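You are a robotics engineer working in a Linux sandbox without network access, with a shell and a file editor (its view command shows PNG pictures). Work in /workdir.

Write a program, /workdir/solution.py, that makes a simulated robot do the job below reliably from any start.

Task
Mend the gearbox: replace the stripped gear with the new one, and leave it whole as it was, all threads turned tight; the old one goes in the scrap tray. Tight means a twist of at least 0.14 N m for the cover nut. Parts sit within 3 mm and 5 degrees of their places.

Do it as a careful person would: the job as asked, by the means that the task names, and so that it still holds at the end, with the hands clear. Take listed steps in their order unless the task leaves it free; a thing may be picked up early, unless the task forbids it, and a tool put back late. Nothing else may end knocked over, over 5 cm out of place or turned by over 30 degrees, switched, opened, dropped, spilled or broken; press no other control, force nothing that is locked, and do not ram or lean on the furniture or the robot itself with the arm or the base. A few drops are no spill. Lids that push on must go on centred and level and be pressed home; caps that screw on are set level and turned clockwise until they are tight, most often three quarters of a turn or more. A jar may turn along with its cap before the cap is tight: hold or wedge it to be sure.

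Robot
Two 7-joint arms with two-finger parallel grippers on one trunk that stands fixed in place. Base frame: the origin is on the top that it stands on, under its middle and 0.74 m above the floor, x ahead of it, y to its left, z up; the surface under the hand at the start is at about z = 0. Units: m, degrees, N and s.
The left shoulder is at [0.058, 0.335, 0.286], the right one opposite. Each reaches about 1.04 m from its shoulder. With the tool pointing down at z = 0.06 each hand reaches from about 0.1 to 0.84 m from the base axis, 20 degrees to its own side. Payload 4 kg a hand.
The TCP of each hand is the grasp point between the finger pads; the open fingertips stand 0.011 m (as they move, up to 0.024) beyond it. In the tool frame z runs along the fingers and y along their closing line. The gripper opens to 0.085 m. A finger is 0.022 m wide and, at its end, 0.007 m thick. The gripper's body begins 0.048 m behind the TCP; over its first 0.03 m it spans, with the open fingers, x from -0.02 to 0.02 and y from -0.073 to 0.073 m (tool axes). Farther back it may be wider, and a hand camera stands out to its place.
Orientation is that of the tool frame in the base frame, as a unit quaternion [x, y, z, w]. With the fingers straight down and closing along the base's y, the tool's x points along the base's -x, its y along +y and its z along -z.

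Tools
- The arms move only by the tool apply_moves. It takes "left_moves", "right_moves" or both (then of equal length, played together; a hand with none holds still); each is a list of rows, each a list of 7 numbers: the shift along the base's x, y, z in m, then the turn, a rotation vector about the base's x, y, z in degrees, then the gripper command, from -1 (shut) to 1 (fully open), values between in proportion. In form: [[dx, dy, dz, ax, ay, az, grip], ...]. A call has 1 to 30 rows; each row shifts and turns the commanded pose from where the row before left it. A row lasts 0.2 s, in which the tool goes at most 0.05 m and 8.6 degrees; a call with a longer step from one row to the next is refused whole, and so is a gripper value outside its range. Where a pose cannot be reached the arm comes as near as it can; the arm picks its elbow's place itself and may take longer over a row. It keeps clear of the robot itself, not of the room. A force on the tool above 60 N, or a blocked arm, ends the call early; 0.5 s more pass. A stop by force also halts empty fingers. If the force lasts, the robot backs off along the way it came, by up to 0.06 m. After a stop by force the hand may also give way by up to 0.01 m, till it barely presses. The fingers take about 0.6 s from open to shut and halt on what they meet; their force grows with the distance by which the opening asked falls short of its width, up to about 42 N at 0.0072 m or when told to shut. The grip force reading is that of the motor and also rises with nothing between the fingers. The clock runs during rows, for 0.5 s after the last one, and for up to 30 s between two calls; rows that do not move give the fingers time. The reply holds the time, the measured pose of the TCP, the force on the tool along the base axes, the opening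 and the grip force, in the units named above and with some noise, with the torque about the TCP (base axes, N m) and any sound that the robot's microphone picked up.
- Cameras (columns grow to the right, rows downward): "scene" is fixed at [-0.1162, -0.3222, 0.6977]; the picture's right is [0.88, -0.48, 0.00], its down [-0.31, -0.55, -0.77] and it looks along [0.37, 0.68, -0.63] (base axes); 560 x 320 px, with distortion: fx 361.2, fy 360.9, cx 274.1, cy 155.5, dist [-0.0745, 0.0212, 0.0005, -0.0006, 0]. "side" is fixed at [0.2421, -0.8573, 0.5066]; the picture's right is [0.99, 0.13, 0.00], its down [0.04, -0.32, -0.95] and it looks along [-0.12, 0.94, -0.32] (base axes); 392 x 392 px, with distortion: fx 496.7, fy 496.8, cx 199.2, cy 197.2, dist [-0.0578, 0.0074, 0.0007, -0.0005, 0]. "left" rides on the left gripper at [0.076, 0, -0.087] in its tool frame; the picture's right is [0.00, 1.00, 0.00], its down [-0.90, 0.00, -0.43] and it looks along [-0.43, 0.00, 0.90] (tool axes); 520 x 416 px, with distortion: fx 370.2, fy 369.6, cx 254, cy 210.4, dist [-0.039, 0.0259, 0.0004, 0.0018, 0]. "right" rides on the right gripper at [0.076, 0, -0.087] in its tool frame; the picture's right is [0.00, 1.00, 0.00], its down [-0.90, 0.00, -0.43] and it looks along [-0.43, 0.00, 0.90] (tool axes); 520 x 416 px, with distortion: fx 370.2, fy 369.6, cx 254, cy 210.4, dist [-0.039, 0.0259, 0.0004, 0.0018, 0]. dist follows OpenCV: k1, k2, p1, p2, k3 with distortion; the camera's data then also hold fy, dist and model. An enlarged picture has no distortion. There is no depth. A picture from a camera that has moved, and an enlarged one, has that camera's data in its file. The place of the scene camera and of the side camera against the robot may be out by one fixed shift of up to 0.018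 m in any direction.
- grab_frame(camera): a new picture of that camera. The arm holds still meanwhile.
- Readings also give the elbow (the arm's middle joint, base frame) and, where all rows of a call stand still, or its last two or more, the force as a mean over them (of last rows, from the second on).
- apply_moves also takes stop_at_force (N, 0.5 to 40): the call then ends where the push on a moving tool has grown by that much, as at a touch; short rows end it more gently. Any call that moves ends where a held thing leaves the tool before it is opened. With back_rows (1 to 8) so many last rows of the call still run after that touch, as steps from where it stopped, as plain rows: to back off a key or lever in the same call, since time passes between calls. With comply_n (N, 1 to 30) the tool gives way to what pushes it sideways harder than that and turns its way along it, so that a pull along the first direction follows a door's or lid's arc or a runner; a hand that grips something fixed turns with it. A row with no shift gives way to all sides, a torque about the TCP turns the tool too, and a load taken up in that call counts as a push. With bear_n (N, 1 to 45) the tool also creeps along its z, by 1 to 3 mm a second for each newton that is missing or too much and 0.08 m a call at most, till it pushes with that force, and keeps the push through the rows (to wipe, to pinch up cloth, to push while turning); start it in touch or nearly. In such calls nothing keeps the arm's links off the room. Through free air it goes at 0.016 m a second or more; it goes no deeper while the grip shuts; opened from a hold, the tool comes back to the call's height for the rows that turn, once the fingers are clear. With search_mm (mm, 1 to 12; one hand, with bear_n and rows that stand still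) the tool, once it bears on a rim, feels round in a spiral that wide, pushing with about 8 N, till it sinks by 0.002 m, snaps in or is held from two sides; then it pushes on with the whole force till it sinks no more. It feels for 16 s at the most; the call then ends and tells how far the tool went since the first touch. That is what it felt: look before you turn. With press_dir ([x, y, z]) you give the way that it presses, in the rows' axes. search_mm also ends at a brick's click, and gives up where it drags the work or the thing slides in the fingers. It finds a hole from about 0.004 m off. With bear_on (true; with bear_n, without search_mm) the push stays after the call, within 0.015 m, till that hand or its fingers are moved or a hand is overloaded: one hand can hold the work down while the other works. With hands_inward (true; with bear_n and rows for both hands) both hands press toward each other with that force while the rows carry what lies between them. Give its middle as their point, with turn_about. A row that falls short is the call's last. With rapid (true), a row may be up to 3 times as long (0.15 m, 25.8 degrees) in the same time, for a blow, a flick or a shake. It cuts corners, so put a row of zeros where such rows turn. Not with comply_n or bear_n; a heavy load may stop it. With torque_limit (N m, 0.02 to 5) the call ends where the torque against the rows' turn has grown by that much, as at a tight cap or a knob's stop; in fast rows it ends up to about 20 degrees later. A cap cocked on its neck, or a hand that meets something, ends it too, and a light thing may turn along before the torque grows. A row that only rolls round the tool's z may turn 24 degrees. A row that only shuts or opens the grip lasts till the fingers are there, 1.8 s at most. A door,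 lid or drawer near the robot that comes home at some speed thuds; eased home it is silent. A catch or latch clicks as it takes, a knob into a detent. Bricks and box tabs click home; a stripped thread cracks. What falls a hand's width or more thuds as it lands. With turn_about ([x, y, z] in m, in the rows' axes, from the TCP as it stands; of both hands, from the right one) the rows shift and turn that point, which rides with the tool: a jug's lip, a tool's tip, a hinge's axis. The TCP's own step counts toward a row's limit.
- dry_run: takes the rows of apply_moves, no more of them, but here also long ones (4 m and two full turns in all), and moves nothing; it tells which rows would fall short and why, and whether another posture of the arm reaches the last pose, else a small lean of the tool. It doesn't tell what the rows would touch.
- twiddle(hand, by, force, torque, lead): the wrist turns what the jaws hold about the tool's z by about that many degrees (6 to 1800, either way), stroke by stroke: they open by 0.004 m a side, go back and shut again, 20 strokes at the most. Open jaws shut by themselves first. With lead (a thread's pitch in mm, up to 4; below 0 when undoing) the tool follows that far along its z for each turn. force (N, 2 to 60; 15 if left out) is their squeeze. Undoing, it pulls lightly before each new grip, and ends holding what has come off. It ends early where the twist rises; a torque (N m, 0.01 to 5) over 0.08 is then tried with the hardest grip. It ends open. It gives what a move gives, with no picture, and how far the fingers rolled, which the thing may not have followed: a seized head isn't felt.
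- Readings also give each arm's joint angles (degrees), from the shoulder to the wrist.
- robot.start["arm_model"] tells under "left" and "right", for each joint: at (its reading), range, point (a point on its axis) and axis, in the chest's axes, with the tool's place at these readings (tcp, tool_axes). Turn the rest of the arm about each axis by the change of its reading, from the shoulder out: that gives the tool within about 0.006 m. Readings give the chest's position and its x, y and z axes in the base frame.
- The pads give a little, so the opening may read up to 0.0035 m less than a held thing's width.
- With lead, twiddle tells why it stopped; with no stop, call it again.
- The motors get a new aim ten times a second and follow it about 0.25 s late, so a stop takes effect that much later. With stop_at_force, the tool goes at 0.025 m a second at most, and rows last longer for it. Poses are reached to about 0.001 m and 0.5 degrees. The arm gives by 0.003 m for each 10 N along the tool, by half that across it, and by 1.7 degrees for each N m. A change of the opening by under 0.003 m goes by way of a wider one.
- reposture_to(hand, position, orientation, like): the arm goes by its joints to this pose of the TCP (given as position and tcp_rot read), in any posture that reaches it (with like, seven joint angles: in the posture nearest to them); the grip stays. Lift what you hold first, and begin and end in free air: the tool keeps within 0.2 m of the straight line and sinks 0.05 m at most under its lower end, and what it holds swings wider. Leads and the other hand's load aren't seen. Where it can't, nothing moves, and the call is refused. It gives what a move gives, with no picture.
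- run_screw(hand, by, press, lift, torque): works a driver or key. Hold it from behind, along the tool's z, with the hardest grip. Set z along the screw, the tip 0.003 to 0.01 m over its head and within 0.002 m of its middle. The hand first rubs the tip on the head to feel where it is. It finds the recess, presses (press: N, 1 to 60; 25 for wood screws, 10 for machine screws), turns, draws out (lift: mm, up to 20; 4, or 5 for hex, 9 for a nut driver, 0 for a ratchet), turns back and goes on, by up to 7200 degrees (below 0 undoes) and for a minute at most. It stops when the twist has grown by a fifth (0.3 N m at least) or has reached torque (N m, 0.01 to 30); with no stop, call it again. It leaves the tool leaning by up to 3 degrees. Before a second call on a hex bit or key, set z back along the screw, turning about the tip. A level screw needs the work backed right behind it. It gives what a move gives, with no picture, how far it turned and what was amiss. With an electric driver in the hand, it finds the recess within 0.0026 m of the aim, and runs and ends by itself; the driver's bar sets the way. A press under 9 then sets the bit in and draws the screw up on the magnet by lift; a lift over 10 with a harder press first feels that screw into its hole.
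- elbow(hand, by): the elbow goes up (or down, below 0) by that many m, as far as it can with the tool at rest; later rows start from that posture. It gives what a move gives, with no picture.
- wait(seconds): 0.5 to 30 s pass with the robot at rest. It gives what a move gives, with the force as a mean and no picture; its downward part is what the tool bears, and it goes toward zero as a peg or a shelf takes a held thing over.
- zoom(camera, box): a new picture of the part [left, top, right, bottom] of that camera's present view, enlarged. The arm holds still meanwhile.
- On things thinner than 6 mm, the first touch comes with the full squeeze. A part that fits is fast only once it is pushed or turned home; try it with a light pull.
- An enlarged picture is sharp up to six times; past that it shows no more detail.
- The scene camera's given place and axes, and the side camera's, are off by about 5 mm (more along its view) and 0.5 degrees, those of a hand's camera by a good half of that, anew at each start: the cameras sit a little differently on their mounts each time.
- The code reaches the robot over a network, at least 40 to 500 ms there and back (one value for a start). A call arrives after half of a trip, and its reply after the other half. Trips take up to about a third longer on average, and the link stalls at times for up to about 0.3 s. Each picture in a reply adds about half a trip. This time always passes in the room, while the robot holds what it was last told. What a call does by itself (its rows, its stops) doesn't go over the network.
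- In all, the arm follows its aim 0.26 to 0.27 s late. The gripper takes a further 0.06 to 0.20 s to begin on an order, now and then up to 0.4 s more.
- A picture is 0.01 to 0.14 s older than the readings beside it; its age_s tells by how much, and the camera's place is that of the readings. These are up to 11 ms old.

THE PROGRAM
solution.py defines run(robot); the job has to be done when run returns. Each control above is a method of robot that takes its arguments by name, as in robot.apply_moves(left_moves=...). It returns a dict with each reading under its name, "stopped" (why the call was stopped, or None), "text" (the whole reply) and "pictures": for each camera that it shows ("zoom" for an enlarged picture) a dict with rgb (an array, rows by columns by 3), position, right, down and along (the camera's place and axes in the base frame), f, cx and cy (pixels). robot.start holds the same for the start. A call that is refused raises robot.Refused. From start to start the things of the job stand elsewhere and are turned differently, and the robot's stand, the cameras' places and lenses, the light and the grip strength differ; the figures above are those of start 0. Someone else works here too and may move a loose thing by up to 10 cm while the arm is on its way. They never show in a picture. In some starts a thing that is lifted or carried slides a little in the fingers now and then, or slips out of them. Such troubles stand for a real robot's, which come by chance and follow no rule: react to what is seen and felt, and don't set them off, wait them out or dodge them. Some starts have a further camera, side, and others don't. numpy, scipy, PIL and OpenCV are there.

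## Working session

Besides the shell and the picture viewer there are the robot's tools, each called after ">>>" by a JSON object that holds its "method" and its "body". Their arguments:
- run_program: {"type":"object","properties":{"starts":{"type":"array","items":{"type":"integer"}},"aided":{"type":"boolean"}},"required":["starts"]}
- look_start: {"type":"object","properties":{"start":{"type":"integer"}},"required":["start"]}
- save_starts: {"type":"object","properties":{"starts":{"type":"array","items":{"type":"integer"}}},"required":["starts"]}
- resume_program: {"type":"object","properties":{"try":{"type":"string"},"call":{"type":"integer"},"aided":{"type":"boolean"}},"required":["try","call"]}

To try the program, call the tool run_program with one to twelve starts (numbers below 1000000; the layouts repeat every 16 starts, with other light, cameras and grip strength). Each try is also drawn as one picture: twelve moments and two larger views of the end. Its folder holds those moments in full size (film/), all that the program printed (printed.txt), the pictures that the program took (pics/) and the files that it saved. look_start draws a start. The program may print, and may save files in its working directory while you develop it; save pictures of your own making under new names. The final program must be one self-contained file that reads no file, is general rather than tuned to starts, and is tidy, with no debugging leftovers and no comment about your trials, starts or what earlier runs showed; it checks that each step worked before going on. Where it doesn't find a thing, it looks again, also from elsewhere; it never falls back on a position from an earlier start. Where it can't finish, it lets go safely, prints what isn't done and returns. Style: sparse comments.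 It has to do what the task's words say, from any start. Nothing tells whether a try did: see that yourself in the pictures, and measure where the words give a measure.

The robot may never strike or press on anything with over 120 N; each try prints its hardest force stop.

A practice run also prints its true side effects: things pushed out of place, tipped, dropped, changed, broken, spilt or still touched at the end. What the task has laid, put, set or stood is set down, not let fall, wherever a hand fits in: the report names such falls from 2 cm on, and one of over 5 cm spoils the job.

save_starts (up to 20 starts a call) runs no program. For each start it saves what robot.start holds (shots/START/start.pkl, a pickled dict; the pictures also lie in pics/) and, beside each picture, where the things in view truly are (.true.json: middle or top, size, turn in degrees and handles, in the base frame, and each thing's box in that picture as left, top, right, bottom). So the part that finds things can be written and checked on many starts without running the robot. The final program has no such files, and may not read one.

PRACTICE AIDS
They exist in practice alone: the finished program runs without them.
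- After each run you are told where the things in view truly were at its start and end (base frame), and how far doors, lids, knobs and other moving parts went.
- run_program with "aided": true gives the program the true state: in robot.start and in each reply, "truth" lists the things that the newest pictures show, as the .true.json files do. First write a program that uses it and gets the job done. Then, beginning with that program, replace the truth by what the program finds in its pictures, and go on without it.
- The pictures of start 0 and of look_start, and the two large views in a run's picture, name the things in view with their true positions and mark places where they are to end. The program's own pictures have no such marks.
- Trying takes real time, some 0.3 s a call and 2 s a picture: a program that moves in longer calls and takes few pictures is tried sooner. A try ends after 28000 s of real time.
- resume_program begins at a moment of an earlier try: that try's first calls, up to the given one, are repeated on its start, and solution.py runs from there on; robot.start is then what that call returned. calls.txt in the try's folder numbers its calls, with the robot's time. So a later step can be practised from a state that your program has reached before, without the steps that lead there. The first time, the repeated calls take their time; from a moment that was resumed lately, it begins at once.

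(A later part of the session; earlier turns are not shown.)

```bash
cd /workdir; cat src/b_view.py src/c_sight.py
```

```text
# Pictures

def ramp(value, low, high):
    return np.clip((value - low) / (high - low), 0, 1)


BENCH_TINT = np.array([-0.125, 0.0, -0.135])
COLOURS = {
    "bench": lambda r, b, light: ramp(-r - b, 0.06, 0.16) * ramp(b - r, 0.3, 0.15) * ramp(r - b, 0.45, 0.3),
    "blue": lambda r, b, light: ramp(b - r, 0.15, 0.5) * ramp(b, 0.1, 0.3),
    "brass": lambda r, b, light: ramp(-b, 0.25, 0.65) * ramp(r, -0.08, 0.02) * ramp(r, 0.65, 0.45),
    "brown": lambda r, b, light: ramp(r - b, 0.25, 0.55) * ramp(r, 0.0, 0.12) * ramp(r + b, 0.55, 0.25),
    "red": lambda r, b, light: ramp(r + b, 0.4, 0.7) * ramp(r, 0.5, 0.8),
    "white": lambda r, b, light: ramp(light, 0.1, 0.7) * ramp(np.hypot(r, b), 0.3, 0.15),
    "grey": lambda r, b, light: ramp(light, -0.3, 0.1) * ramp(r + b, -0.16, -0.04) * ramp(np.hypot(r, b), 0.3, 0.15),
    "dark": lambda r, b, light: ramp(light, 0.1, -0.3) * ramp(r + b, -0.16, -0.04) * ramp(np.hypot(r, b), 0.3, 0.15),
}


def log_colours(rgb, blur):
    return np.log(cv2.GaussianBlur(rgb.astype(np.float32), (0, 0), blur) + 6)


def bench_colour(pictures):
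    pixels = np.vstack([log_colours(picture["rgb"], 2)[::4, ::4].reshape(-1, 3) for picture in pictures])
    pixels = pixels[pixels[:, 1] > 3.6]
    green = 2 * pixels[:, 1] - pixels[:, 0] - pixels[:, 2]
    pixels = pixels[green > np.percentile(green, 70)]
    return np.median(pixels - pixels[:, 1:2], 0) + np.median(pixels[:, 1])


class View:
    """One picture of the hand's camera, with its colours referred to the bench's."""

    def __init__(self, picture, hiding, bench, mount, shift):
        rgb, self.f = picture["rgb"], picture["f"]
        self.centre = np.array([picture["cx"], picture["cy"]])
        if picture.get("dist") is not None:
            lens = np.array([[self.f, 0, self.centre[0]], [0, picture["fy"], self.centre[1]], [0, 0, 1]])
            plain = lens.copy()
            plain[1, 1] = self.f
            rgb = cv2.undistort(rgb, lens, np.array(picture["dist"]), None, plain)
        self.rgb, self.size, self.mount = rgb, np.array(rgb.shape[1::-1]), mount
        self.given = Frame(-shift) * Frame.of_camera(picture)
        self.log = log_colours(rgb, 1.0) - (bench - BENCH_TINT).astype(np.float32)
        self.maps = {}
        self.clear = np.zeros(rgb.shape[:2], np.uint8)
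        self.clear[3:-3, 3:-3] = 1
        for corners in hiding:
            outline = np.clip(self.project(corners), -3000, 3000).astype(np.int32)
            cv2.fillConvexPoly(self.clear, cv2.convexHull(outline), 0)

    @property
    def camera(self):
        return self.given.nudged(self.mount, self.given.R)

    def project(self, points, camera=None):
        local = (camera or self.camera).inverse()(points)
        return local[..., :2] / np.maximum(local[..., 2:], 0.005) * self.f + self.centre

    def pick(self, image, pixels):
        index = np.clip(np.rint(pixels), 0, self.size - 1).astype(int)
        return image[index[..., 1], index[..., 0]]

    def blend(self, image, pixels):
        return cv2.remap(image, pixels.astype(np.float32), None, cv2.INTER_LINEAR, borderMode=cv2.BORDER_REPLICATE)

    def likeness(self, colour):
        if colour not in self.maps:
            log = cv2.GaussianBlur(self.log, (0, 0), 1.5) if colour == "bench" else self.log
            light = log[..., 1]
            self.maps[colour] = COLOURS[colour](log[..., 0] - light, log[..., 2] - light, light).astype(np.float32)
        return self.maps[colour]

    def evidence(self, colour, size):
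        """How much more a pixel has the colour than its surroundings have."""
        if (colour, size) not in self.maps:
            like = self.likeness(colour) * self.clear
            spread = size * self.f / self.camera.p[2]
            around = cv2.blur(like, (int(3 * spread) | 1,) * 2) / (cv2.blur(np.float32(self.clear), (int(3 * spread) | 1,) * 2) + 1e-3)
            self.maps[colour, size] = (cv2.GaussianBlur(like, (0, 0), 0.0015 * self.f / self.camera.p[2]) - 0.8 * around) * self.clear
        return self.maps[colour, size]

    def outline(self, shape, frame, spacing=0.0012):
        """Points on the visible outlines of a shape, in its own axes, with their normals in the picture."""
        eye = frame.inverse()(self.camera.p)[2]
        order = sorted(shape, key=lambda s: max(s.corners[:, 2].min() - eye, eye - s.corners[:, 2].max())
                       - 0.002 * (s.colour == "hole") + 1e-4 * np.ptp(s.corners[:, 2]))
        flat = [self.project(frame(solid.corners)) for solid in order]
        hulls = [cv2.convexHull(pixels.astype(np.float32), returnPoints=False)[:, 0] for pixels in flat]
        scale = self.f / np.linalg.norm(self.camera.p - frame.p)
        sides = []
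        for pixels, hull in zip(flat, hulls):
            side = pixels[np.roll(hull, -1)] - pixels[hull]
            length = np.linalg.norm(side, axis=1) + 1e-9
            sides.append((length, side[:, ::-1] * [1, -1] / length[:, None]))
        found = []
        for k, (solid, hull, (length, normals)) in enumerate(zip(order, hulls, sides)):
            ends = np.r_[0, np.cumsum(length)]
            along = np.arange(0, ends[-1], spacing * scale)
            side = np.searchsorted(ends, along, "right") - 1
            share = ((along - ends[side]) / length[side])[:, None]
            points = solid.corners[hull[side]] * (1 - share) + solid.corners[np.roll(hull, -1)[side]] * share
            pixels = self.project(frame(points))
            seen = self.pick(self.clear, pixels) > 0
            for j in range(k):
                seen &= ((pixels[:, None] - flat[j][hulls[j]]) * sides[j][1]).sum(-1).max(1) > 0.0004 * scale
            found.append((solid.colour, points[seen], normals[side][seen]))
        return [piece for piece in found if len(piece[1])]

    def edges(self, shape, frame, offsets):
        """Outline points, their normals in pixels per metre, and how edge-like the picture is at offsets along these."""
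        found = []
        for colour, points, normals in self.outline(shape, frame):
            world = frame(points)
            normals = normals * (self.f / self.camera.inverse()(world)[:, 2:])
            line = self.project(world)[:, None] + normals[:, None] * offsets[:, None]
            gap = normals[:, None] * max(0.0003, offsets[1] - offsets[0])
            taps = [line + side * normals[:, None, ::-1] * [1, -1] for side in (-0.001, 0, 0.001)]
            step = sum(self.blend(self.log, tap - gap) - self.blend(self.log, tap + gap) for tap in taps) / 3
            contrast = np.abs(step.mean(-1)) + 2 * np.ptp(step, axis=-1)
            window = np.ones((1, 2 * min(15, math.ceil(0.0012 / (offsets[1] - offsets[0]))) + 1), np.uint8)
            strength = contrast / (cv2.dilate(contrast, window) + 0.15)
            if colour == "hole":
                strength *= np.where(step.mean(-1) < 0, 0.9, 0.5)
            elif colour == "steel":
                strength *= 0.8
            else:
                like = self.likeness(colour)
                fall = sum(self.blend(like, tap - 3 * gap) - self.blend(like, tap + 3 * gap) for tap in taps) / 3
                strength *= 0.6 + 0.4 * np.clip(1.5 * fall, -1, 1)
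            found.append((points, normals, strength * self.pick(self.clear, line)))
        return [np.vstack(column) for column in zip(*found)]


def align(shape, frame, views, slack, reaches, mount_slack=None, axes=np.eye(3)):
    """Fits a shape's outlines to the pictures. Slack: how far each of its six coordinates may be expected to move."""
    slack = np.r_[slack, np.zeros(6) if mount_slack is None else mount_slack]
    free, total, nudge = np.flatnonzero(slack), np.zeros(12), np.eye(6) * 1e-5
    for reach in reaches:
        offsets = np.linspace(-reach, reach, 31)
        slopes, strengths = [], []
        for view in views:
            found = view.edges(shape, frame, offsets)
            if not found:
                continue
            points, normals, strength = found
            start = view.project(frame(points))
            moved = [view.project(frame.nudged(nudge[k], axes)(points)) if k < 6 else
                     view.project(frame(points), view.camera.nudged(nudge[k - 6], view.given.R)) for k in free]
            slopes.append(((np.array(moved) - start) * normals).sum(-1).T / (normals ** 2).sum(1, keepdims=True) / 1e-5)
            strengths.append(strength)
        if not slopes:
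            return frame, 0.0
        slope, strength, step = np.vstack(slopes), np.vstack(strengths) ** 2, np.zeros(len(free))
        for blur in reach * np.geomspace(0.45, 0.15, 10):
            weights = strength * np.exp(-0.5 * ((offsets - (slope @ step)[:, None]) / blur) ** 2)
            mass = weights.sum(1)
            aim = weights @ offsets / (mass + 1e-9)
            trust = mass / (mass + 0.2) / (3 * blur) ** 2
            stiffness = slope.T @ (slope * trust[:, None]) + np.diag(slack[free] ** -2)
            step = np.linalg.solve(stiffness, slope.T @ (trust * aim) - total[free] / slack[free] ** 2)
        change = np.zeros(12)
        change[free] = step
        total += change
        frame = frame.nudged(change[:6], axes)
        views[0].mount += change[6:]
    near = np.abs(offsets - (slope @ step)[:, None]) < 0.0005
    return frame, float(np.sqrt((strength * near).max(1)).mean())


def body_points(shape):
    """Points spread through the coloured solids, by colour."""
    random, found = np.random.default_rng(0), []
    for solid in shape:
        if solid.colour in COLOURS and np.ptp(solid.corners[:, 2]) > 0:
            middle = solid.corners.mean(0)
            corners = solid.corners[random.permutation(len(solid.corners))[:20]]
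            found.append((solid.colour, middle + (corners - middle) * random.uniform(0.55, 0.92, (20, 1))))
    return found


def colour_match(views, colour, size, points):
    """Mean evidence for a colour at the points, over the views that show them."""
    total, count = 0.0, 0.6
    for view in views:
        pixels = view.project(points)
        total, count = total + view.pick(view.evidence(colour, size), pixels), count + view.pick(view.clear, pixels)
    return total / count


def poses_by_colour(shape, views, spots, count, upright):
    """Likely poses of a shape whose first solid lies at one of the spots."""
    random, groups = np.random.default_rng(0), body_points(shape)
    anchor = shape[0].corners.mean(0)
    size = round(float(np.ptp(np.vstack([solid.corners for solid in shape]), axis=0).max()) / 2, 3)
    probes = np.vstack([ring(0.3 * np.ptp(shape[0].corners[:, 1]), 0, 6), np.zeros(3)])
    value = colour_match(views, shape[0].colour, size, spots[:, None] + probes).mean(1)
    for _ in range(count):
        spot = spots[value.argmax()]
        if value.max() < 0.08:
            return
        value[np.linalg.norm(spots - spot, axis=1) < 0.012 + size / 2] = 0
        at = spot + random.normal(0, 0.25 * size, (2000, 3)) * [1, 1, not upright]
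        if upright:
            turns = Rotation.from_rotvec(random.uniform(0, 2 * np.pi, (2000, 1)) * UP)
        else:
            turns = Rotation.from_quat(random.normal(size=(2000, 4)))
        for spread in np.geomspace(1, 0.1, 8):
            R = turns.as_matrix().transpose(0, 2, 1)
            clouds = [(points - anchor) @ R + at[:, None] for _, points in groups]
            score = np.mean([colour_match(views, colour, size, cloud).mean(1) for (colour, _), cloud in zip(groups, clouds)], 0)
            score += 30 * np.minimum(0, np.min([cloud[..., 2].min(1) for cloud in clouds], 0))
            best = np.argsort(-score)[:40]
            frame = Frame(at[best[0]], R[best[0]].T) * Frame(-anchor)
            parents, fresh = np.tile(best, 12), spread * (np.arange(480) >= 40)[:, None]
            at = at[parents] + fresh * random.normal(0, 0.005, (480, 3)) * [1, 1, not upright]
            turns = Rotation.from_rotvec(fresh * random.normal(0, 0.3, (480, 3)) * [not upright, not upright, 1]) * turns[parents]
        yield frame, float(score[best[0]])


class Sight:
    """What the hand's camera can tell. Scores run from 0 to 1."""
    FINE = (0.007, 0.004, 0.002, 0.0012)
    PINNED = (0.0003, 0.0003, 0, 0.07, 0.07, 0)

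    def __init__(self, robot, arm):
        self.robot, self.arm = robot, arm
        self.mount, self.shift, self.bench = np.zeros(6), np.zeros(3), None
        self.lens = robot.start["pictures"]["right"]
        self.eye = arm.frame.inverse() * Frame.of_camera(self.lens)

    def snap(self, point=None, half=0.0, load=()):
        """A picture, enlarged round the point if one is given, with the hand's place and what hides the view."""
        hand = self.arm.frame
        hiding = [hand(piece) for piece in (*finger_pieces(self.arm.width), *load)]
        if point is not None:
            local, size = (hand * self.eye).inverse()(point), np.array(self.lens["rgb"].shape[1::-1])
            scale = self.lens["f"] / max(local[2], 0.05)
            extent = np.minimum(half * scale * np.array([1.25, 1.0]), size / 2)
            centre = np.clip(local[:2] * scale + [self.lens["cx"], self.lens["cy"]], extent, size - extent)
            box = [int(value) for value in np.r_[centre - extent, centre + extent]]
            return self.robot.zoom(camera="right", box=box)["pictures"]["zoom"], hand, hiding
        return self.robot.grab_frame(camera="right")["pictures"]["right"], hand, hiding

    def views(self, shots):
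        if self.bench is None and shots:
            self.bench = bench_colour([picture for picture, _, _ in shots])
            self.shift = np.mean([picture["position"] - hand(HAND_CAMERA) for picture, hand, _ in shots], 0)
        return [View(picture, hiding, self.bench, self.mount, self.shift) for picture, _, hiding in shots]

    def close_up(self, part, frame, margin, load=()):
        return self.views([self.snap(frame(part.middle), part.radius + margin, load)])

    @staticmethod
    def bare_bench(views):
        cells = np.dstack([Terrain.XY, np.zeros(Terrain.SHAPE)])
        bare = np.zeros(Terrain.SHAPE, bool)
        for view in views:
            seen = view.pick(view.likeness("bench") * view.clear, view.project(cells)) > 0.5
            bare |= cv2.morphologyEx(np.uint8(seen), cv2.MORPH_OPEN, disc(2)) > 0
        return bare

    @staticmethod
    def search(part, views, spots, count, upright, reaches=FINE):
        """Where the thing may be, best first, as (frame, score of its outline, score of its colours)."""
        slack = [0.01, 0.01, 0, 0, 0, 0.1] if upright else [0.01, 0.01, 0.01, 0.3, 0.3, 0.3]
        flips = {COVER: ([0, 0, 180], [180, 0, 0], [0, 180, 0]), NUT: ([180, 0, 0],)}.get(part, ())
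        anchor, found = Frame(part.shape[0].corners.mean(0)), []
        for frame, colour in poses_by_colour(part.shape, views, spots, count, upright):
            starts = [frame * anchor * Frame(R=turn(flip)) * anchor.inverse() for flip in ([0, 0, 0], *flips)]
            starts = [start for start in starts if start.tilt <= 90 or not (upright or part is COVER)]
            fits = [align(part.shape, start, views, slack, reaches) for start in starts]
            fits = [(frame, score * (frame(part.corners)[:, 2].min() > -0.008)) for frame, score in fits]
            found.append((*max(fits, key=lambda fit: fit[1]), colour))
        return sorted(found, key=lambda item: -item[1] * item[2])

    @staticmethod
    def resting(part, views, near, floor):
        """The best fit among the ways in which the part could lie on a floor; these get the benefit of the doubt."""
        anchor, fits = part.shape[0].corners.mean(0), {}
        first = near.heading if part is COVER else bearing(near.R[1, 2], near.R[0, 2])
        for rest in part.rests:
            for heading in range(0, 360, 45 if rest % 180 else 360):
                R = turn([0, 0, first + heading]) @ turn([0, rest, 0])
                start = Frame([*(near(anchor) - R @ anchor)[:2], floor - (part.corners @ R[2]).min()], R)
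                frame, score = align(part.shape, start, views, [0.01, 0.01, 0.0007, 0.01, 0.01, 0.3], Sight.FINE)
                fits[rest, heading] = Frame((start(anchor) - frame(anchor)) * UP) * frame, score
        best = max(fits, key=lambda key: fits[key][1])
        frame, score = fits[best]
        # The nut on its head differs only by the faint edge of its collar.
        if part is NUT and best == (0, 0) and fits[180, 0][1] > score - 0.14:
            return fits[180, 0][0], score + 0.08
        return frame, score + 0.03

    def look(self, part, guess, pinned=False, load=()):
        """The place of a thing close to where it is expected, or None. A pinned one can only lean."""
        broad = part in (COVER, TRAY)
        views = self.close_up(part, guess, 0.025 if broad else 0.015, load)
        if pinned:
            slack, enough = np.array(self.PINNED), 0.2
        elif min(abs(guess.tilt - rest) for rest in part.rests) > 4:
            slack, enough = np.array([0.005, 0.005, 0.001, 0.02, 0.02, 0.1]), 0.33
        else:
            slack, enough = np.array([0.005, 0.005, 0, 0, 0, 0.1 * (broad or 20 < guess.tilt < 160)]), 0.42
        fits = [align(part.shape, guess, views, slack, self.FINE)]
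        if broad and guess.tilt < 1 and abs(guess.p[2]) < 0.003:
            spots = guess(part.shape[0].corners.mean(0)) + block((-0.04, 0.04), (-0.04, 0.04), (0, 0), 0.004)
            fits += [(frame, score - 0.04) for frame, score, _ in self.search(part, views, spots, 1, True)]
        for x, y, _ in ring(1.0, 0, 6):
            if max(score for _, score in fits) < 0.5:
                start = guess.nudged(slack * [x, y, 0, x, y, 0], np.eye(3))
                fits.append(align(part.shape, start, views, slack, self.FINE))
        frame, score = max(fits, key=lambda fit: fit[1])
        note('look', part.name, '%.2f' % score, ERR(part, frame))
        return frame if score > enough else None

    def held(self, part, grasp, lifted):
        """The part's place in the hand, or None. Only once it is lifted can it have slid down."""
        hand = self.arm.frame
        guess, axes = hand * grasp, attitude(hand.heading)
        views = self.close_up(part, guess, 0.008)
        slack = np.array([0.0003, 0.0002, 0.005, 0, 0.02, 0] if lifted else [0.001, 0.0002, 0.0002, 0, 0.01, 0])
        slack[5] = 0.01 * (part is COVER)
        frame, score = guess, -1.0
        for slide in (0, 0.004, 0.008, 0.012, -0.004) if lifted else (0,):
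            other, other_score = align(part.shape, Frame(-slide * UP) * guess, views, slack, self.FINE[1:], axes=axes)
            if other_score > score + 0.04:
                frame, score = other, other_score
        note('held', part.name, '%.2f' % score, ERR(part, frame), 'change', np.round(1000 * axes.T @ (frame.p - guess.p), 1))
        return hand.inverse() * frame if score > 0.33 else None

    def await_rest(self, part, frame, load):
        """Watches a thing till it has stopped rolling."""
        colour = part.shape[0].colour
        before, = self.close_up(part, frame, 0.03, load)
        for _ in range(20):
            self.arm.wait(2)
            view, = self.close_up(part, frame, 0.03, load)
            if view.clear.shape == before.clear.shape:
                change = cv2.GaussianBlur(view.likeness(colour) - before.likeness(colour), (0, 0), 1.5) * view.clear
                area = (np.abs(change) > 0.35).sum() * (distance(view.camera.p, frame.p) / view.f) ** 2
                note('rest area', area * 1e6)
                if area < 1e-5:
                    return
            before = view
```

```bash
cd /workdir; sed -n 1,470p src/d_job.py
```

```text
# The job

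ORDER = (OLD_GEAR, NEW_GEAR, SPINDLE, COVER, NUT)
HUB = np.array([0.19, 0.12])
HEADROOM = 0.055  # over the bench; below it the hand feels its way
TOURS = (((0.22, 0.02, -180, 8), (0.22, 0.22, -180, 8), (0.22, 0.36, -190, 0), (0.2, 0.12, -255, 8), (0.2, 0.16, -105, 8)),
         ((0.1, 0.1, -100, 0), (0.3, 0.42, -130, 0), (0.24, 0.44, -200, -15), (0.3, 0.2, -200, -15),
          (0.14, 0.14, -270, 0), (0.24, -0.1, -200, 0)))


def strain(lean):
    return lean / 75 if lean > 0 else -lean / 48


class Job:
    def __init__(self, robot):
        self.arm = Arm(robot)
        self.sight = Sight(robot, self.arm)
        self.bare, self.box = np.zeros(Terrain.SHAPE, bool), None
        self.places, self.load, self.hold, self.grasp = {}, None, None, None
        self.done, self.parked, self.missing = set(), {NEW_GEAR}, []
        self.failed_grips, self.failed_spots = [], []
        self.upset = False  # the tray may have been struck since the old gear went in

    # Finding a way

    def terrain(self, gripped=None, width=1.0):
        """All that stands on the bench, but for the pieces of the gripped thing up to that width."""
        ground = Terrain(self.bare)
        ground.add(ground.within(np.zeros(2), 0.055), 0.13)
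        if self.box is not None:
            housing = ground.inside(self.box, HOUSING_SIZE)
            ground.add(ground.inside(self.box, BASE_SIZE), 0.007)
            for x, y in product((-0.06, 0.06), (-0.023, 0.023)):
                ground.add(ground.within(self.box([x, y, 0]), 0.0055), 0.012)
            ground.add(ground.inside(self.box, (0.108, 0.028)), 0.03)
            ground.add(housing, 0.042)
            ground.add(housing & ~ground.inside(self.box * Frame([-0.008, 0, 0]), (0.07, 0.045)), HOUSING_RIM)
            ground.add(ground.inside(self.box * Frame([-0.035, -0.033, 0]), (0.009, 0.022)), 0.052)
            ground.add(ground.within(self.box(NUT.seat), 0.003), STUD_TOP)
        for part, frame in self.places.items():
            if part is TRAY:
                ground.add(ground.inside(frame, TRAY_SIZE), TRAY_FLOOR)
                ground.add(ground.inside(frame, TRAY_SIZE) & ~ground.inside(frame, TRAY_HOLLOW), TRAY_RIM)
            elif part is not self.load:
                for solid in part.bodies:
                    if part is not gripped or np.ptp(solid.corners[:, 1]) > width + 0.002:
                        ground.add_solid(frame(solid.corners))
        return ground

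    def admits(self, ground, pose, points, shifts=np.zeros(3)):
        """Whether the hand has room in this pose, so shifted: the fingers barely, the rest with some to spare."""
        world, fingers = Frame.of_hand(pose)(points) + shifts[..., None, :], points[:, 2] > -0.03
        return (self.arm.may_reach(pose, points) & (ground.gap(world[..., fingers, :], 0.002) > 0.0003)
                & (ground.gap(world[..., ~fingers, :], 0.006) > 0.004))

    def body(self):
        points = hand_points(self.arm.width)
        return points if self.load is None else np.vstack([points, self.grasp(self.load.points)])

    def route(self, ground, goal, then):
        """Poses that lead up, across and down towards the goal, clear of all things and within reach."""
        here, body = self.arm.pose, self.body()
        there = Frame.of_hand(goal)(body)
        if ground.gap(there, 0.004) < 0.003 or not self.arm.may_reach(goal, body):
            return None
        above = goal + RISE * max(0.0, HEADROOM - there[:, 2].min())
        hub_before, hub_after = np.r_[HUB, 0, here[3:]], np.r_[HUB, 0, goal[3:]]
        ways = ([], [np.r_[goal[:3], here[3:]]], [np.r_[here[:3], goal[3:]]], [hub_after], [hub_before],
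                [hub_before, np.r_[HUB, 0, here[3], 0, 0], np.r_[HUB, 0, goal[3], 0, 0], hub_after])
        routes = []
        for rank, way in enumerate(ways):
            legs = np.array([here, *way, goal]) * (1 - RISE)
            samples = np.vstack([np.linspace(a, b, 2 + int(np.abs((b - a) / [0.008, 0.008, 1, 6, 6, 6]).max()))
                                 for a, b in zip(legs, legs[1:])])
            swept = np.vstack([Frame.of_hand(sample)(body) for sample in samples])
            level = max(min(here[2], above[2]), 0.007 - ground.gap(swept, 0.006), HEADROOM - swept[:, 2].min())
            legs[:, 2] = np.maximum(level, [here[2], *[level] * len(way), above[2]])
            routes.append((level + 0.003 * rank, [*legs, above]))
        for _, poses in sorted(routes, key=lambda route: route[0]):
            if self.arm.reaches([*poses, goal, *then]):
                return poses
        return None

    def go(self, goal, then=(), ground=None):
        """Goes to the pose if it and those that follow can be reached."""
        arm, goal = self.arm, np.array(goal, float)
        poses = self.route(ground or self.terrain(), goal, then)
        if poses is None:
            return False
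        arrived = arm.follow(poses, 0.03 if self.load is None else 0.02)
        if arrived and poses[-1][2] > goal[2] + 0.001:
            arrived = arm.follow([goal], 0.005, stop_at_force=4)
        self.check_load()
        if arm.stopped:
            raise Trouble("the hand was stopped on its way")
        return arrived and distance(arm.frame.p, goal[:3]) < 0.015

    def retreat(self):
        return any(self.go(np.r_[HUB, height, self.arm.pose[3], 0, 0]) for height in (0.14, 0.19))

    def make_room(self, point):
        arm = self.arm
        if distance(point[:2], arm.left_base) < 0.22 and len(arm.left_turns(point)):
            if distance(arm.frame.p[:2], arm.left_base) < 0.18:
                self.retreat()
            arm.left_away(point)

    # Finding things

    def load_pieces(self):
        return [] if self.load is None else [self.grasp(solid.corners) for solid in self.load.shape]

    def tour(self, poses):
        TR.tag = 'tour'
        return self.sight.views([self.sight.snap(load=self.load_pieces()) for pose in poses if self.go(pose)])

    def overview(self, stations):
        height = 0.29 if self.load is None else 0.34
        return self.tour([(x, y, height, yaw, lean, 0) for x, y, yaw, lean in stations])

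    def circle(self, point, gap, half=None):
        """Views of the point from up to three sides."""
        shots, taken, ground = [], [], self.terrain()
        yaws = sorted(range(-270, 1, 45), key=lambda yaw: abs(yaw - self.arm.pose[3]))
        for spread, lean in ((80, 0), (80, -25), (40, 0), (40, 25), (40, -25)):
            for yaw in yaws:
                pose = np.r_[point - attitude(yaw, lean) @ [0.03, 0, gap], yaw, lean, 0]
                if len(shots) < 3 and all(abs(yaw - other) > spread for other in taken) and self.go(pose, ground=ground):
                    taken.append(yaw)
                    shots.append(self.sight.snap(point if half else None, half, self.load_pieces()))
                    yield shots[-1]

    def spots(self, part, upright):
        """Where the first solid of a thing could be."""
        height = part.shape[0].corners[:, 2].mean()
        grid = block((-0.08, 0.46), (-0.25, 0.62), (height, height) if upright else (0.005, 0.085), 0.005)
        ground = Terrain(self.bare)
        plausible = ground.gap(grid[:, None] * [1, 1, 0], 0.0) > -0.15
        return grid[plausible & (self.terrain().gap(grid[:, None], 0.02) < 0.06)]

    def inspect(self, part, guess):
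        """Measures from close by a thing in any position; gives its frame and score."""
        point, gap = guess(part.middle), 0.1 if self.load is None else 0.15
        floors = {0.0, float(self.terrain().under(point, 0))}
        self.places[part], load, found = guess, self.load_pieces(), []
        self.make_room(point)
        TR.tag = 'inspect ' + part.name
        if next(self.circle(point, gap), None) is not None:
            self.sight.await_rest(part, guess, load)
            views = self.sight.views(list(self.circle(point, gap, part.radius + 0.03)))
            height = part.shape[0].corners[:, 2].mean()
            heights = (height, height) if part is TRAY else (max(0.004, point[2] - 0.035), point[2] + 0.035)
            spots = block(*zip(point[:2] - 0.05, point[:2] + 0.05), heights, 0.004)
            found = self.sight.search(part, views, spots, 3, part is TRAY)
            if found and part is not TRAY:
                found[0] = max(found[0], *(self.sight.resting(part, views, found[0][0], floor) for floor in floors),
                               key=lambda fit: fit[1])
            if found and part is NEW_GEAR and distance(point[:2], self.box(part.seat)[:2]) < 0.03:
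                # White on pale grey: it scores low in the housing.
                frame, score = align(part.shape, self.box * Frame(part.seat), views, Sight.PINNED, Sight.FINE)
                found[0] = max(found[0], (frame, score + 0.12), key=lambda fit: fit[1])
        del self.places[part]
        note('inspect', part.name, [('%.2f' % item[1], ERR(part, item[0])) for item in found])
        return found[0][:2] if found else (guess, 0.0)

    def find(self, part):
        note('== find', part.name)
        if self.load is None:
            self.arm.grip(0.085)
        last = self.places.pop(part, None)
        best, score = last, 0.0
        for stations, enough in ((None, 0.5), (TOURS[0], 0.48), (TOURS[1], 0.44), (TOURS[0], 0.38)):
            if stations is not None:
                views = self.overview(stations)
            elif last is not None:
                TR.tag = 'around ' + part.name
                views = self.sight.views(list(self.circle(last.p * [1, 1, 0], 0.21)))
            else:
                continue
            self.bare |= self.sight.bare_bench(views)
            guesses = self.sight.search(part, views, self.spots(part, part is TRAY), 6, part is TRAY, (0.008, 0.005, 0.003))
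            note('guesses', [('%.2f %.2f' % item[1:], ERR(part, item[0])) for item in guesses[:4]])
            tried = []
            for guess, outline, colour in guesses:
                fresh = all(distance(guess(part.middle), point) > 0.03 for point in tried)
                if score < enough and outline * colour > 0.04 and fresh and len(tried) < 2:
                    tried.append(guess(part.middle))
                    best, score = max((best, score), self.inspect(part, guess), key=lambda fit: fit[1])
            if score >= enough:
                return self.register(part, best)
        raise Stuck(f"the {part.name} is nowhere to be seen")

    def register(self, part, frame):
        for floor in (0.0, TRAY_FLOOR, *[COVER.seat[2]] * (part is COVER)):
            if frame.tilt < 4 and abs(frame.p[2] - floor) < 0.002:
                frame = Frame.upright([*(frame(part.middle) - part.middle)[:2], floor], frame.heading)
        footprint = Terrain(np.ones(Terrain.SHAPE, bool))
        for solid in part.bodies:
            footprint.add_solid(frame(solid.corners))
        self.bare |= cv2.dilate(np.uint8(footprint.height > 0), disc(2)) > 0
        self.places[part] = frame
        if part in self.missing:
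            self.missing.remove(part)
        self.review(part)

    def review(self, part):
        if part in ORDER and part is not NUT:
            (self.done.add if self.is_home(part) else self.done.discard)(part)

    def miss(self, part):
        if part not in self.missing:
            self.missing.append(part)

    def is_seated(self, part):
        off = (self.box * Frame(part.seat)).inverse() * self.places[part]
        if part is COVER:
            return off.tilt < 3 and distance(off(SPINDLE.seat), SPINDLE.seat) < 0.0022 and distance(off(NUT.seat), NUT.seat) < 0.0022
        if part is NUT:
            return off.tilt < 12 and np.linalg.norm(off.p[:2]) < 0.003 and -0.003 < off.p[2] < 0.011
        return off.tilt < 8 and np.linalg.norm(off.p) < 0.0025

    def is_home(self, part):
        if part is not OLD_GEAR:
            return self.is_seated(part)
        middle = self.places[TRAY].inverse()(self.places[part](part.middle))
        return bool((np.abs(middle) < [TRAY_HOLLOW[0] / 2, TRAY_HOLLOW[1] / 2, 0.033]).all())

    def look(self, part):
        """Updates the place of a thing under the hand; false if it is not there."""
        TR.tag = 'look ' + part.name
        pinned = part in (OLD_GEAR, NEW_GEAR, SPINDLE) and self.is_seated(part)
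        guess = Frame(self.box(part.seat), self.places[part].R) if pinned else self.places[part]
        seen = self.sight.look(part, guess, pinned, self.load_pieces())
        if seen is None:
            self.miss(part)
        else:
            self.places[part] = seen
        return seen is not None

    def calibrate(self):
        """Measures the gearbox from all sides, and with it how the camera sits on its mount."""
        self.make_room(self.box(NUT.seat))
        TR.tag = 'box'
        stations = ((-90, 0, 0.14), (-135, 0, 0.12), (-180, 20, 0.19), (-225, -15, 0.13), (-270, 0, 0.14))
        views = self.sight.views([self.sight.snap(self.box([0.005, 0, 0.06]), 0.06) for yaw, lean, z in stations
                                  if self.go((*self.box.p[:2], z, yaw, lean, 0))])
        if len(views) < 3:
            return False
        self.box, score = align(GEARBOX.shape, self.box, views, [0.01, 0.01, 0, 0, 0, 0.1],
                                (0.008, 0.005, 0.003, 0.002, 0.0012), [0.003, 0.003, 0.004, 0.006, 0.006, 0.006])
        note('calibrated', len(views), score, self.box.p, self.box.heading, self.sight.mount)
        if score < 0.45:
            self.sight.mount[:] = 0
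        return score >= 0.45

    def survey(self):
        self.arm.left_away(HUB + [0, 0.12])
        views = []
        for stations in (*TOURS, TOURS[0]):
            views += self.overview(stations)
            self.bare = self.sight.bare_bench(views)
            for frame, _, _ in self.sight.search(GEARBOX, views, self.spots(GEARBOX, True), 6, True, (0.008, 0.005, 0.003))[:1]:
                self.box = frame
                self.bare |= Terrain.inside(frame, BASE_SIZE)
                self.places = {part: frame * Frame(part.seat) for part in (OLD_GEAR, SPINDLE, COVER, NUT)}
                if self.calibrate():
                    return self.chart(views)
            self.box, self.places = None, {}
        raise Stuck("the gearbox is nowhere to be seen")

    def chart(self, views):
        self.bare = self.sight.bare_bench(views) | Terrain.inside(self.box, np.add(BASE_SIZE, 0.016))
        self.places = {part: self.box * Frame(part.seat) for part in self.places}
        for part in (TRAY, NEW_GEAR):
            for view in views:
                view.maps.clear()
            found = self.sight.search(part, views, self.spots(part, True), 6, True, (0.008, 0.005, 0.003, 0.002))
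            note('chart', part.name, [('%.2f %.2f' % item[1:], ERR(part, item[0])) for item in found[:2]])
            if found and found[0][1] > 0.3 and found[0][2] > 0.35:
                self.register(part, found[0][0])
            else:
                self.miss(part)

    # Picking up

    def grips(self, part):
        """Attitudes of the hand that close square across the part, with how awkward they are."""
        frame, now = self.places[part], self.arm.pose[3]
        axis, standing = frame.R[:, 2], not 8 < frame.tilt < 172
        first = self.box.heading if standing else bearing(axis[1], axis[0])
        square = np.cross(axis, turn([0, 0, first])[:, 0] if abs(axis[2]) > 0.7 else -UP)
        square = frame.R[:, 1] if part is COVER else square / np.linalg.norm(square)
        for angle in np.arange(0, 360, 180 if part is COVER else 15 if abs(axis[2]) > 0.5 else 7.5):
            closing = turn(axis * angle) @ square
            yaw, roll = (bearing(-closing[0], closing[1]) + 290) % 360 - 290, -math.degrees(math.asin(closing[2]))
            if abs(roll) > 31:
                continue
            along = attitude(yaw, 0, roll).T @ -axis
            straight = bearing(along[0], along[2])
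            for lean in (straight + np.arange(-25, 26, 12.5) if frame.tilt < 8 else np.arange(-35, 66, 10)):
                slant = wrap(lean - straight)
                ends = [1.5 * strain(slant) if frame.tilt < 60 else strain(slant)]
                ends += [strain(wrap(slant + side * rest)) + 0.1 for rest in part.rests[1:] for side in (-1, 1)
                         if rest < frame.tilt - 40]
                cost = max(strain(lean), min(ends)) + abs(roll) / 60 + (abs(yaw - now) + abs(yaw + 240) / 2) / 2000
                cost += 0.4 * (part is COVER and abs(wrap(yaw - frame.heading)) > 90)
                cost += sum(p is part and abs(yaw - y) < 25 and abs(lean - l) < 15 for p, y, l in self.failed_grips)
                yield cost, (yaw, lean, roll)

    @staticmethod
    def grip_pose(frame, hold, angles, offset=0.0):
        pad = [offset, 0, tip_reach(hold.width) - hold.depth]
        return np.r_[frame(hold.contact * UP) - attitude(*angles) @ pad, angles]

    @staticmethod
    def grip_shifts(frame, hold, angles):
        """Shifts of the hand that leave enough of the part between the pads, with how much worse they hold."""
        R, aside = attitude(*angles), 0.007 + 0.65 * hold.leeway
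        shifts = np.array([[x, 0, -z] for x in np.linspace(-aside, aside, 5) for z in (0, 0.002, 0.0035, 0.0055, 0.009)])
        line = np.linspace([-hold.leeway, 0, hold.span[0]], [hold.leeway, 0, hold.span[1]], 40)
        local = (line - hold.contact * UP) @ frame.R.T @ R - shifts[:, None]
        between = (np.abs(local[..., 0]) < 0.0085) & (local[..., 2] < hold.depth - 0.0032)
        length = between.mean(1) * distance(line[0], line[-1])
        cost = 0.1 * shifts.any(1) + 0.15 * np.abs(shifts[:, 0]) / aside + 0.5 * np.maximum(0, 1 - length / 0.01)
        return shifts[length > 0.003] @ R.T, cost[length > 0.003]

    def approaches(self, part, ground):
        """Holds that leave the hand room, the best first, each with a pose over the part and the one in which to close."""
        frame, options = self.places[part], []
        for rank, usual in enumerate(part.holds):
            around, holds = self.terrain(part, usual.width), (usual, replace(usual, opening=usual.width + 0.005))
            hands = [np.vstack([hand_points(hold.opening), hand_points(hold.width)]) for hold in holds]
            for cost, angles in self.grips(part):
                pose, (shifts, flaws) = self.grip_pose(frame, usual, angles), self.grip_shifts(frame, usual, angles)
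                costs = np.array([np.where(self.admits(around, pose, hand, shifts), flaws, np.inf) for hand in hands])
                costs += [[cost + 0.4 * rank], [cost + 0.4 * rank + 0.25]]
                if np.isfinite(costs).any():
                    narrow, k = np.unravel_index(costs.argmin(), costs.shape)
                    options.append((costs.min(), holds[narrow], pose + np.r_[shifts[k], 0, 0, 0], around))
        for _, hold, pose, around in sorted(options, key=lambda option: option[0]):
            opened = hand_points(hold.opening)
            hover = pose - np.r_[0.03 * attitude(*pose[3:])[:, 2], 0, 0, 0]
            hover += RISE * np.clip(0.006 - ground.gap(Frame.of_hand(hover)(opened), 0.004), 0, 0.04)
            if self.admits(around, pose, opened, np.linspace(0, hover[:3] - pose[:3], 8)).all():
                yield hold, hover, pose

    def approach(self, part):
        ground = self.terrain()
        for self.hold, hover, pose in islice(self.approaches(part, ground), 40):
            self.arm.grip(self.hold.opening)
            try:
                if self.go(hover, [pose], ground):
                    return hover, pose
            except Trouble:
                self.failed_grips.append((part, *pose[3:5]))
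                raise
        self.miss(part)
        if self.drag(part):
            raise Trouble(f"the {part.name} had to be drawn into the open")
        raise NoWay(f"the {part.name} is out of reach")

    def drag(self, part):
        """Draws a thing that lies too tight for a grip into the open, with the shut fingers pressed on it."""
        arm, frame, ground, whole = self.arm, self.places[part], self.terrain(part), self.terrain()
        outline, hand = frame(part.corners), hand_points(0.0)
        if outline[:, 2].min() > 0.015:
            return False
        shifts = np.vstack([ring(radius, 0, 16) for radius in (0.015, 0.03, 0.045, 0.06)])
        ways = outline + np.linspace(0, shifts, 7)[:, :, None]
        blocked = (ground.under(ways, 0) > TRAY_FLOOR + 0.001).mean(-1)
        cost = sum((ground.under(ways[-1], margin) > TRAY_FLOOR + 0.001).mean(-1) for margin in (0, 0.008, 0.016, 0.024))
        cost += 10 * np.maximum(0, blocked[1:] - blocked[0]).sum(0) + 3 * np.linalg.norm(shifts, axis=1)
        point = frame(part.middle)
        point[2] = whole.under(point, 0.006)
        arm.grip(0.0)
        for shift in shifts[np.argsort(cost)[:6]]:
            for lean, yaw in product((0, 15, -15, 30), range(-270, -89, 30)):
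                pose = np.r_[point - attitude(yaw, lean)[:, 2] * tip_reach(0), yaw, lean, 0]
                pose += RISE * (point[2] - Frame.of_hand(pose)(hand)[:, 2].min())
                if (self.admits(ground, pose, hand, np.linspace(0, shift, 7)).all()
                        and self.go(pose + 0.025 * RISE, [pose, pose + np.r_[shift, 0, 0, 0]], whole)):
                    arm.shift(-0.032 * UP, 0.003, stop_at_force=2)
                    arm.play([arm.row()] * 4 + [arm.row(shift / 15)] * 15, bear_n=4, comply_n=8, press_dir=[0, 0, -1])
                    arm.shift(0.03 * UP)
                    self.places[part] = Frame(shift) * frame
                    return True
        return False

    def take_hold(self, part, frame):
        """Notes the part as held; the pads have centred and squared it."""
        held = self.arm.frame.inverse() * frame
        R = turn([0, -bearing(held.R[0, 2], -held.R[2, 2]), 0]) @ DOWN
        if part is COVER and held.R[1, 1] < 0:
            R = R @ turn([0, 0, 180])
        self.load, self.grasp = part, Frame(held(self.hold.contact * UP) * [1, 0, 1] - self.hold.contact * R[:, 2], R)
        self.done.discard(part)
        self.parked.discard(part)

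    def pick(self, part):
        arm = self.arm
        note('== pick', part.name)
        for _ in range(4):
            planned = self.places[part]
            self.make_room(planned.p)
            hover, pose = self.approach(part)
            if not self.look(part):
                raise Trouble(f"the {part.name} is not where it was")
            seen = self.places[part]
            if np.linalg.norm(seen(part.corners) - planned(part.corners), axis=1).max() < 0.005:
                break
        else:
            self.miss(part)
            raise Trouble(f"the {part.name} keeps moving")
        hover, pose = (arm.pose_of(seen * planned.inverse() * Frame.of_hand(old)) for old in (hover, pose))
        arm.follow([hover])
        arm.settle(hover, 0.001)
        if arm.follow([pose], 0.005, stop_at_force=4):
            arm.settle(pose)
        if distance(arm.frame.p, pose[:3]) < 0.0035:
            arm.grip(0.0)
            if abs(arm.width - self.hold.width) < 0.003:
                self.take_hold(part, seen)
                self.check_grasp(lifted=False)
                if seen.p[2] > 0.03 or self.is_seated(part):
                    return self.draw(0.038)
                return self.ease_out()
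            arm.grip(self.hold.opening)
        self.failed_grips.append((part, *pose[3:5]))
        arm.follow([hover], 0.01)
        raise Trouble(f"no hold on the {part.name}")

    def ease_out(self):
        """Lifts the load off the bench, and from under the gearbox's overhang."""
        self.draw(0.005)
        ground, body = self.terrain(), self.arm.frame(self.body())
        for shift in np.vstack([ring(radius, 0, 12) for radius in (0, 0.005, 0.01, 0.02, 0.03)]):
            if ground.gap(body + shift + 0.006 * UP, 0.004) > 0:
                self.arm.shift(shift + 0.005 * UP, 0.004, stop_at_force=5)
                break
        self.check_load()

    def lose_load(self, how):
        part, self.load = self.load, None
        self.places[part] = self.arm.frame * self.grasp
        self.miss(part)
        raise Trouble(f"the {part.name} {how}")

    def check_load(self):
        if self.load is not None and self.arm.width < self.hold.width - 0.004:
            self.lose_load("has slipped out")

    def check_grasp(self, lifted=True):
        """Updates how the load sits in the fingers; false if that cannot be made out."""
        TR.tag = 'held ' + self.load.name
        seen = self.sight.held(self.load, self.grasp, lifted)
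        self.grasp = seen or self.grasp
        return seen is not None

    def draw(self, by):
        """Lifts the load clear; if it sticks, it is lowered and let go."""
        arm, top = self.arm, self.arm.pose[2] + by
        for options in ({"stop_at_force": 10}, {"stop_at_force": 15, "comply_n": 2}):
            arm.shift((top - arm.pose[2]) * UP, 0.004, **options)
            self.check_load()
            if arm.pose[2] > top - 0.003:
                return
            arm.play([arm.row()] * 5, comply_n=1)
```

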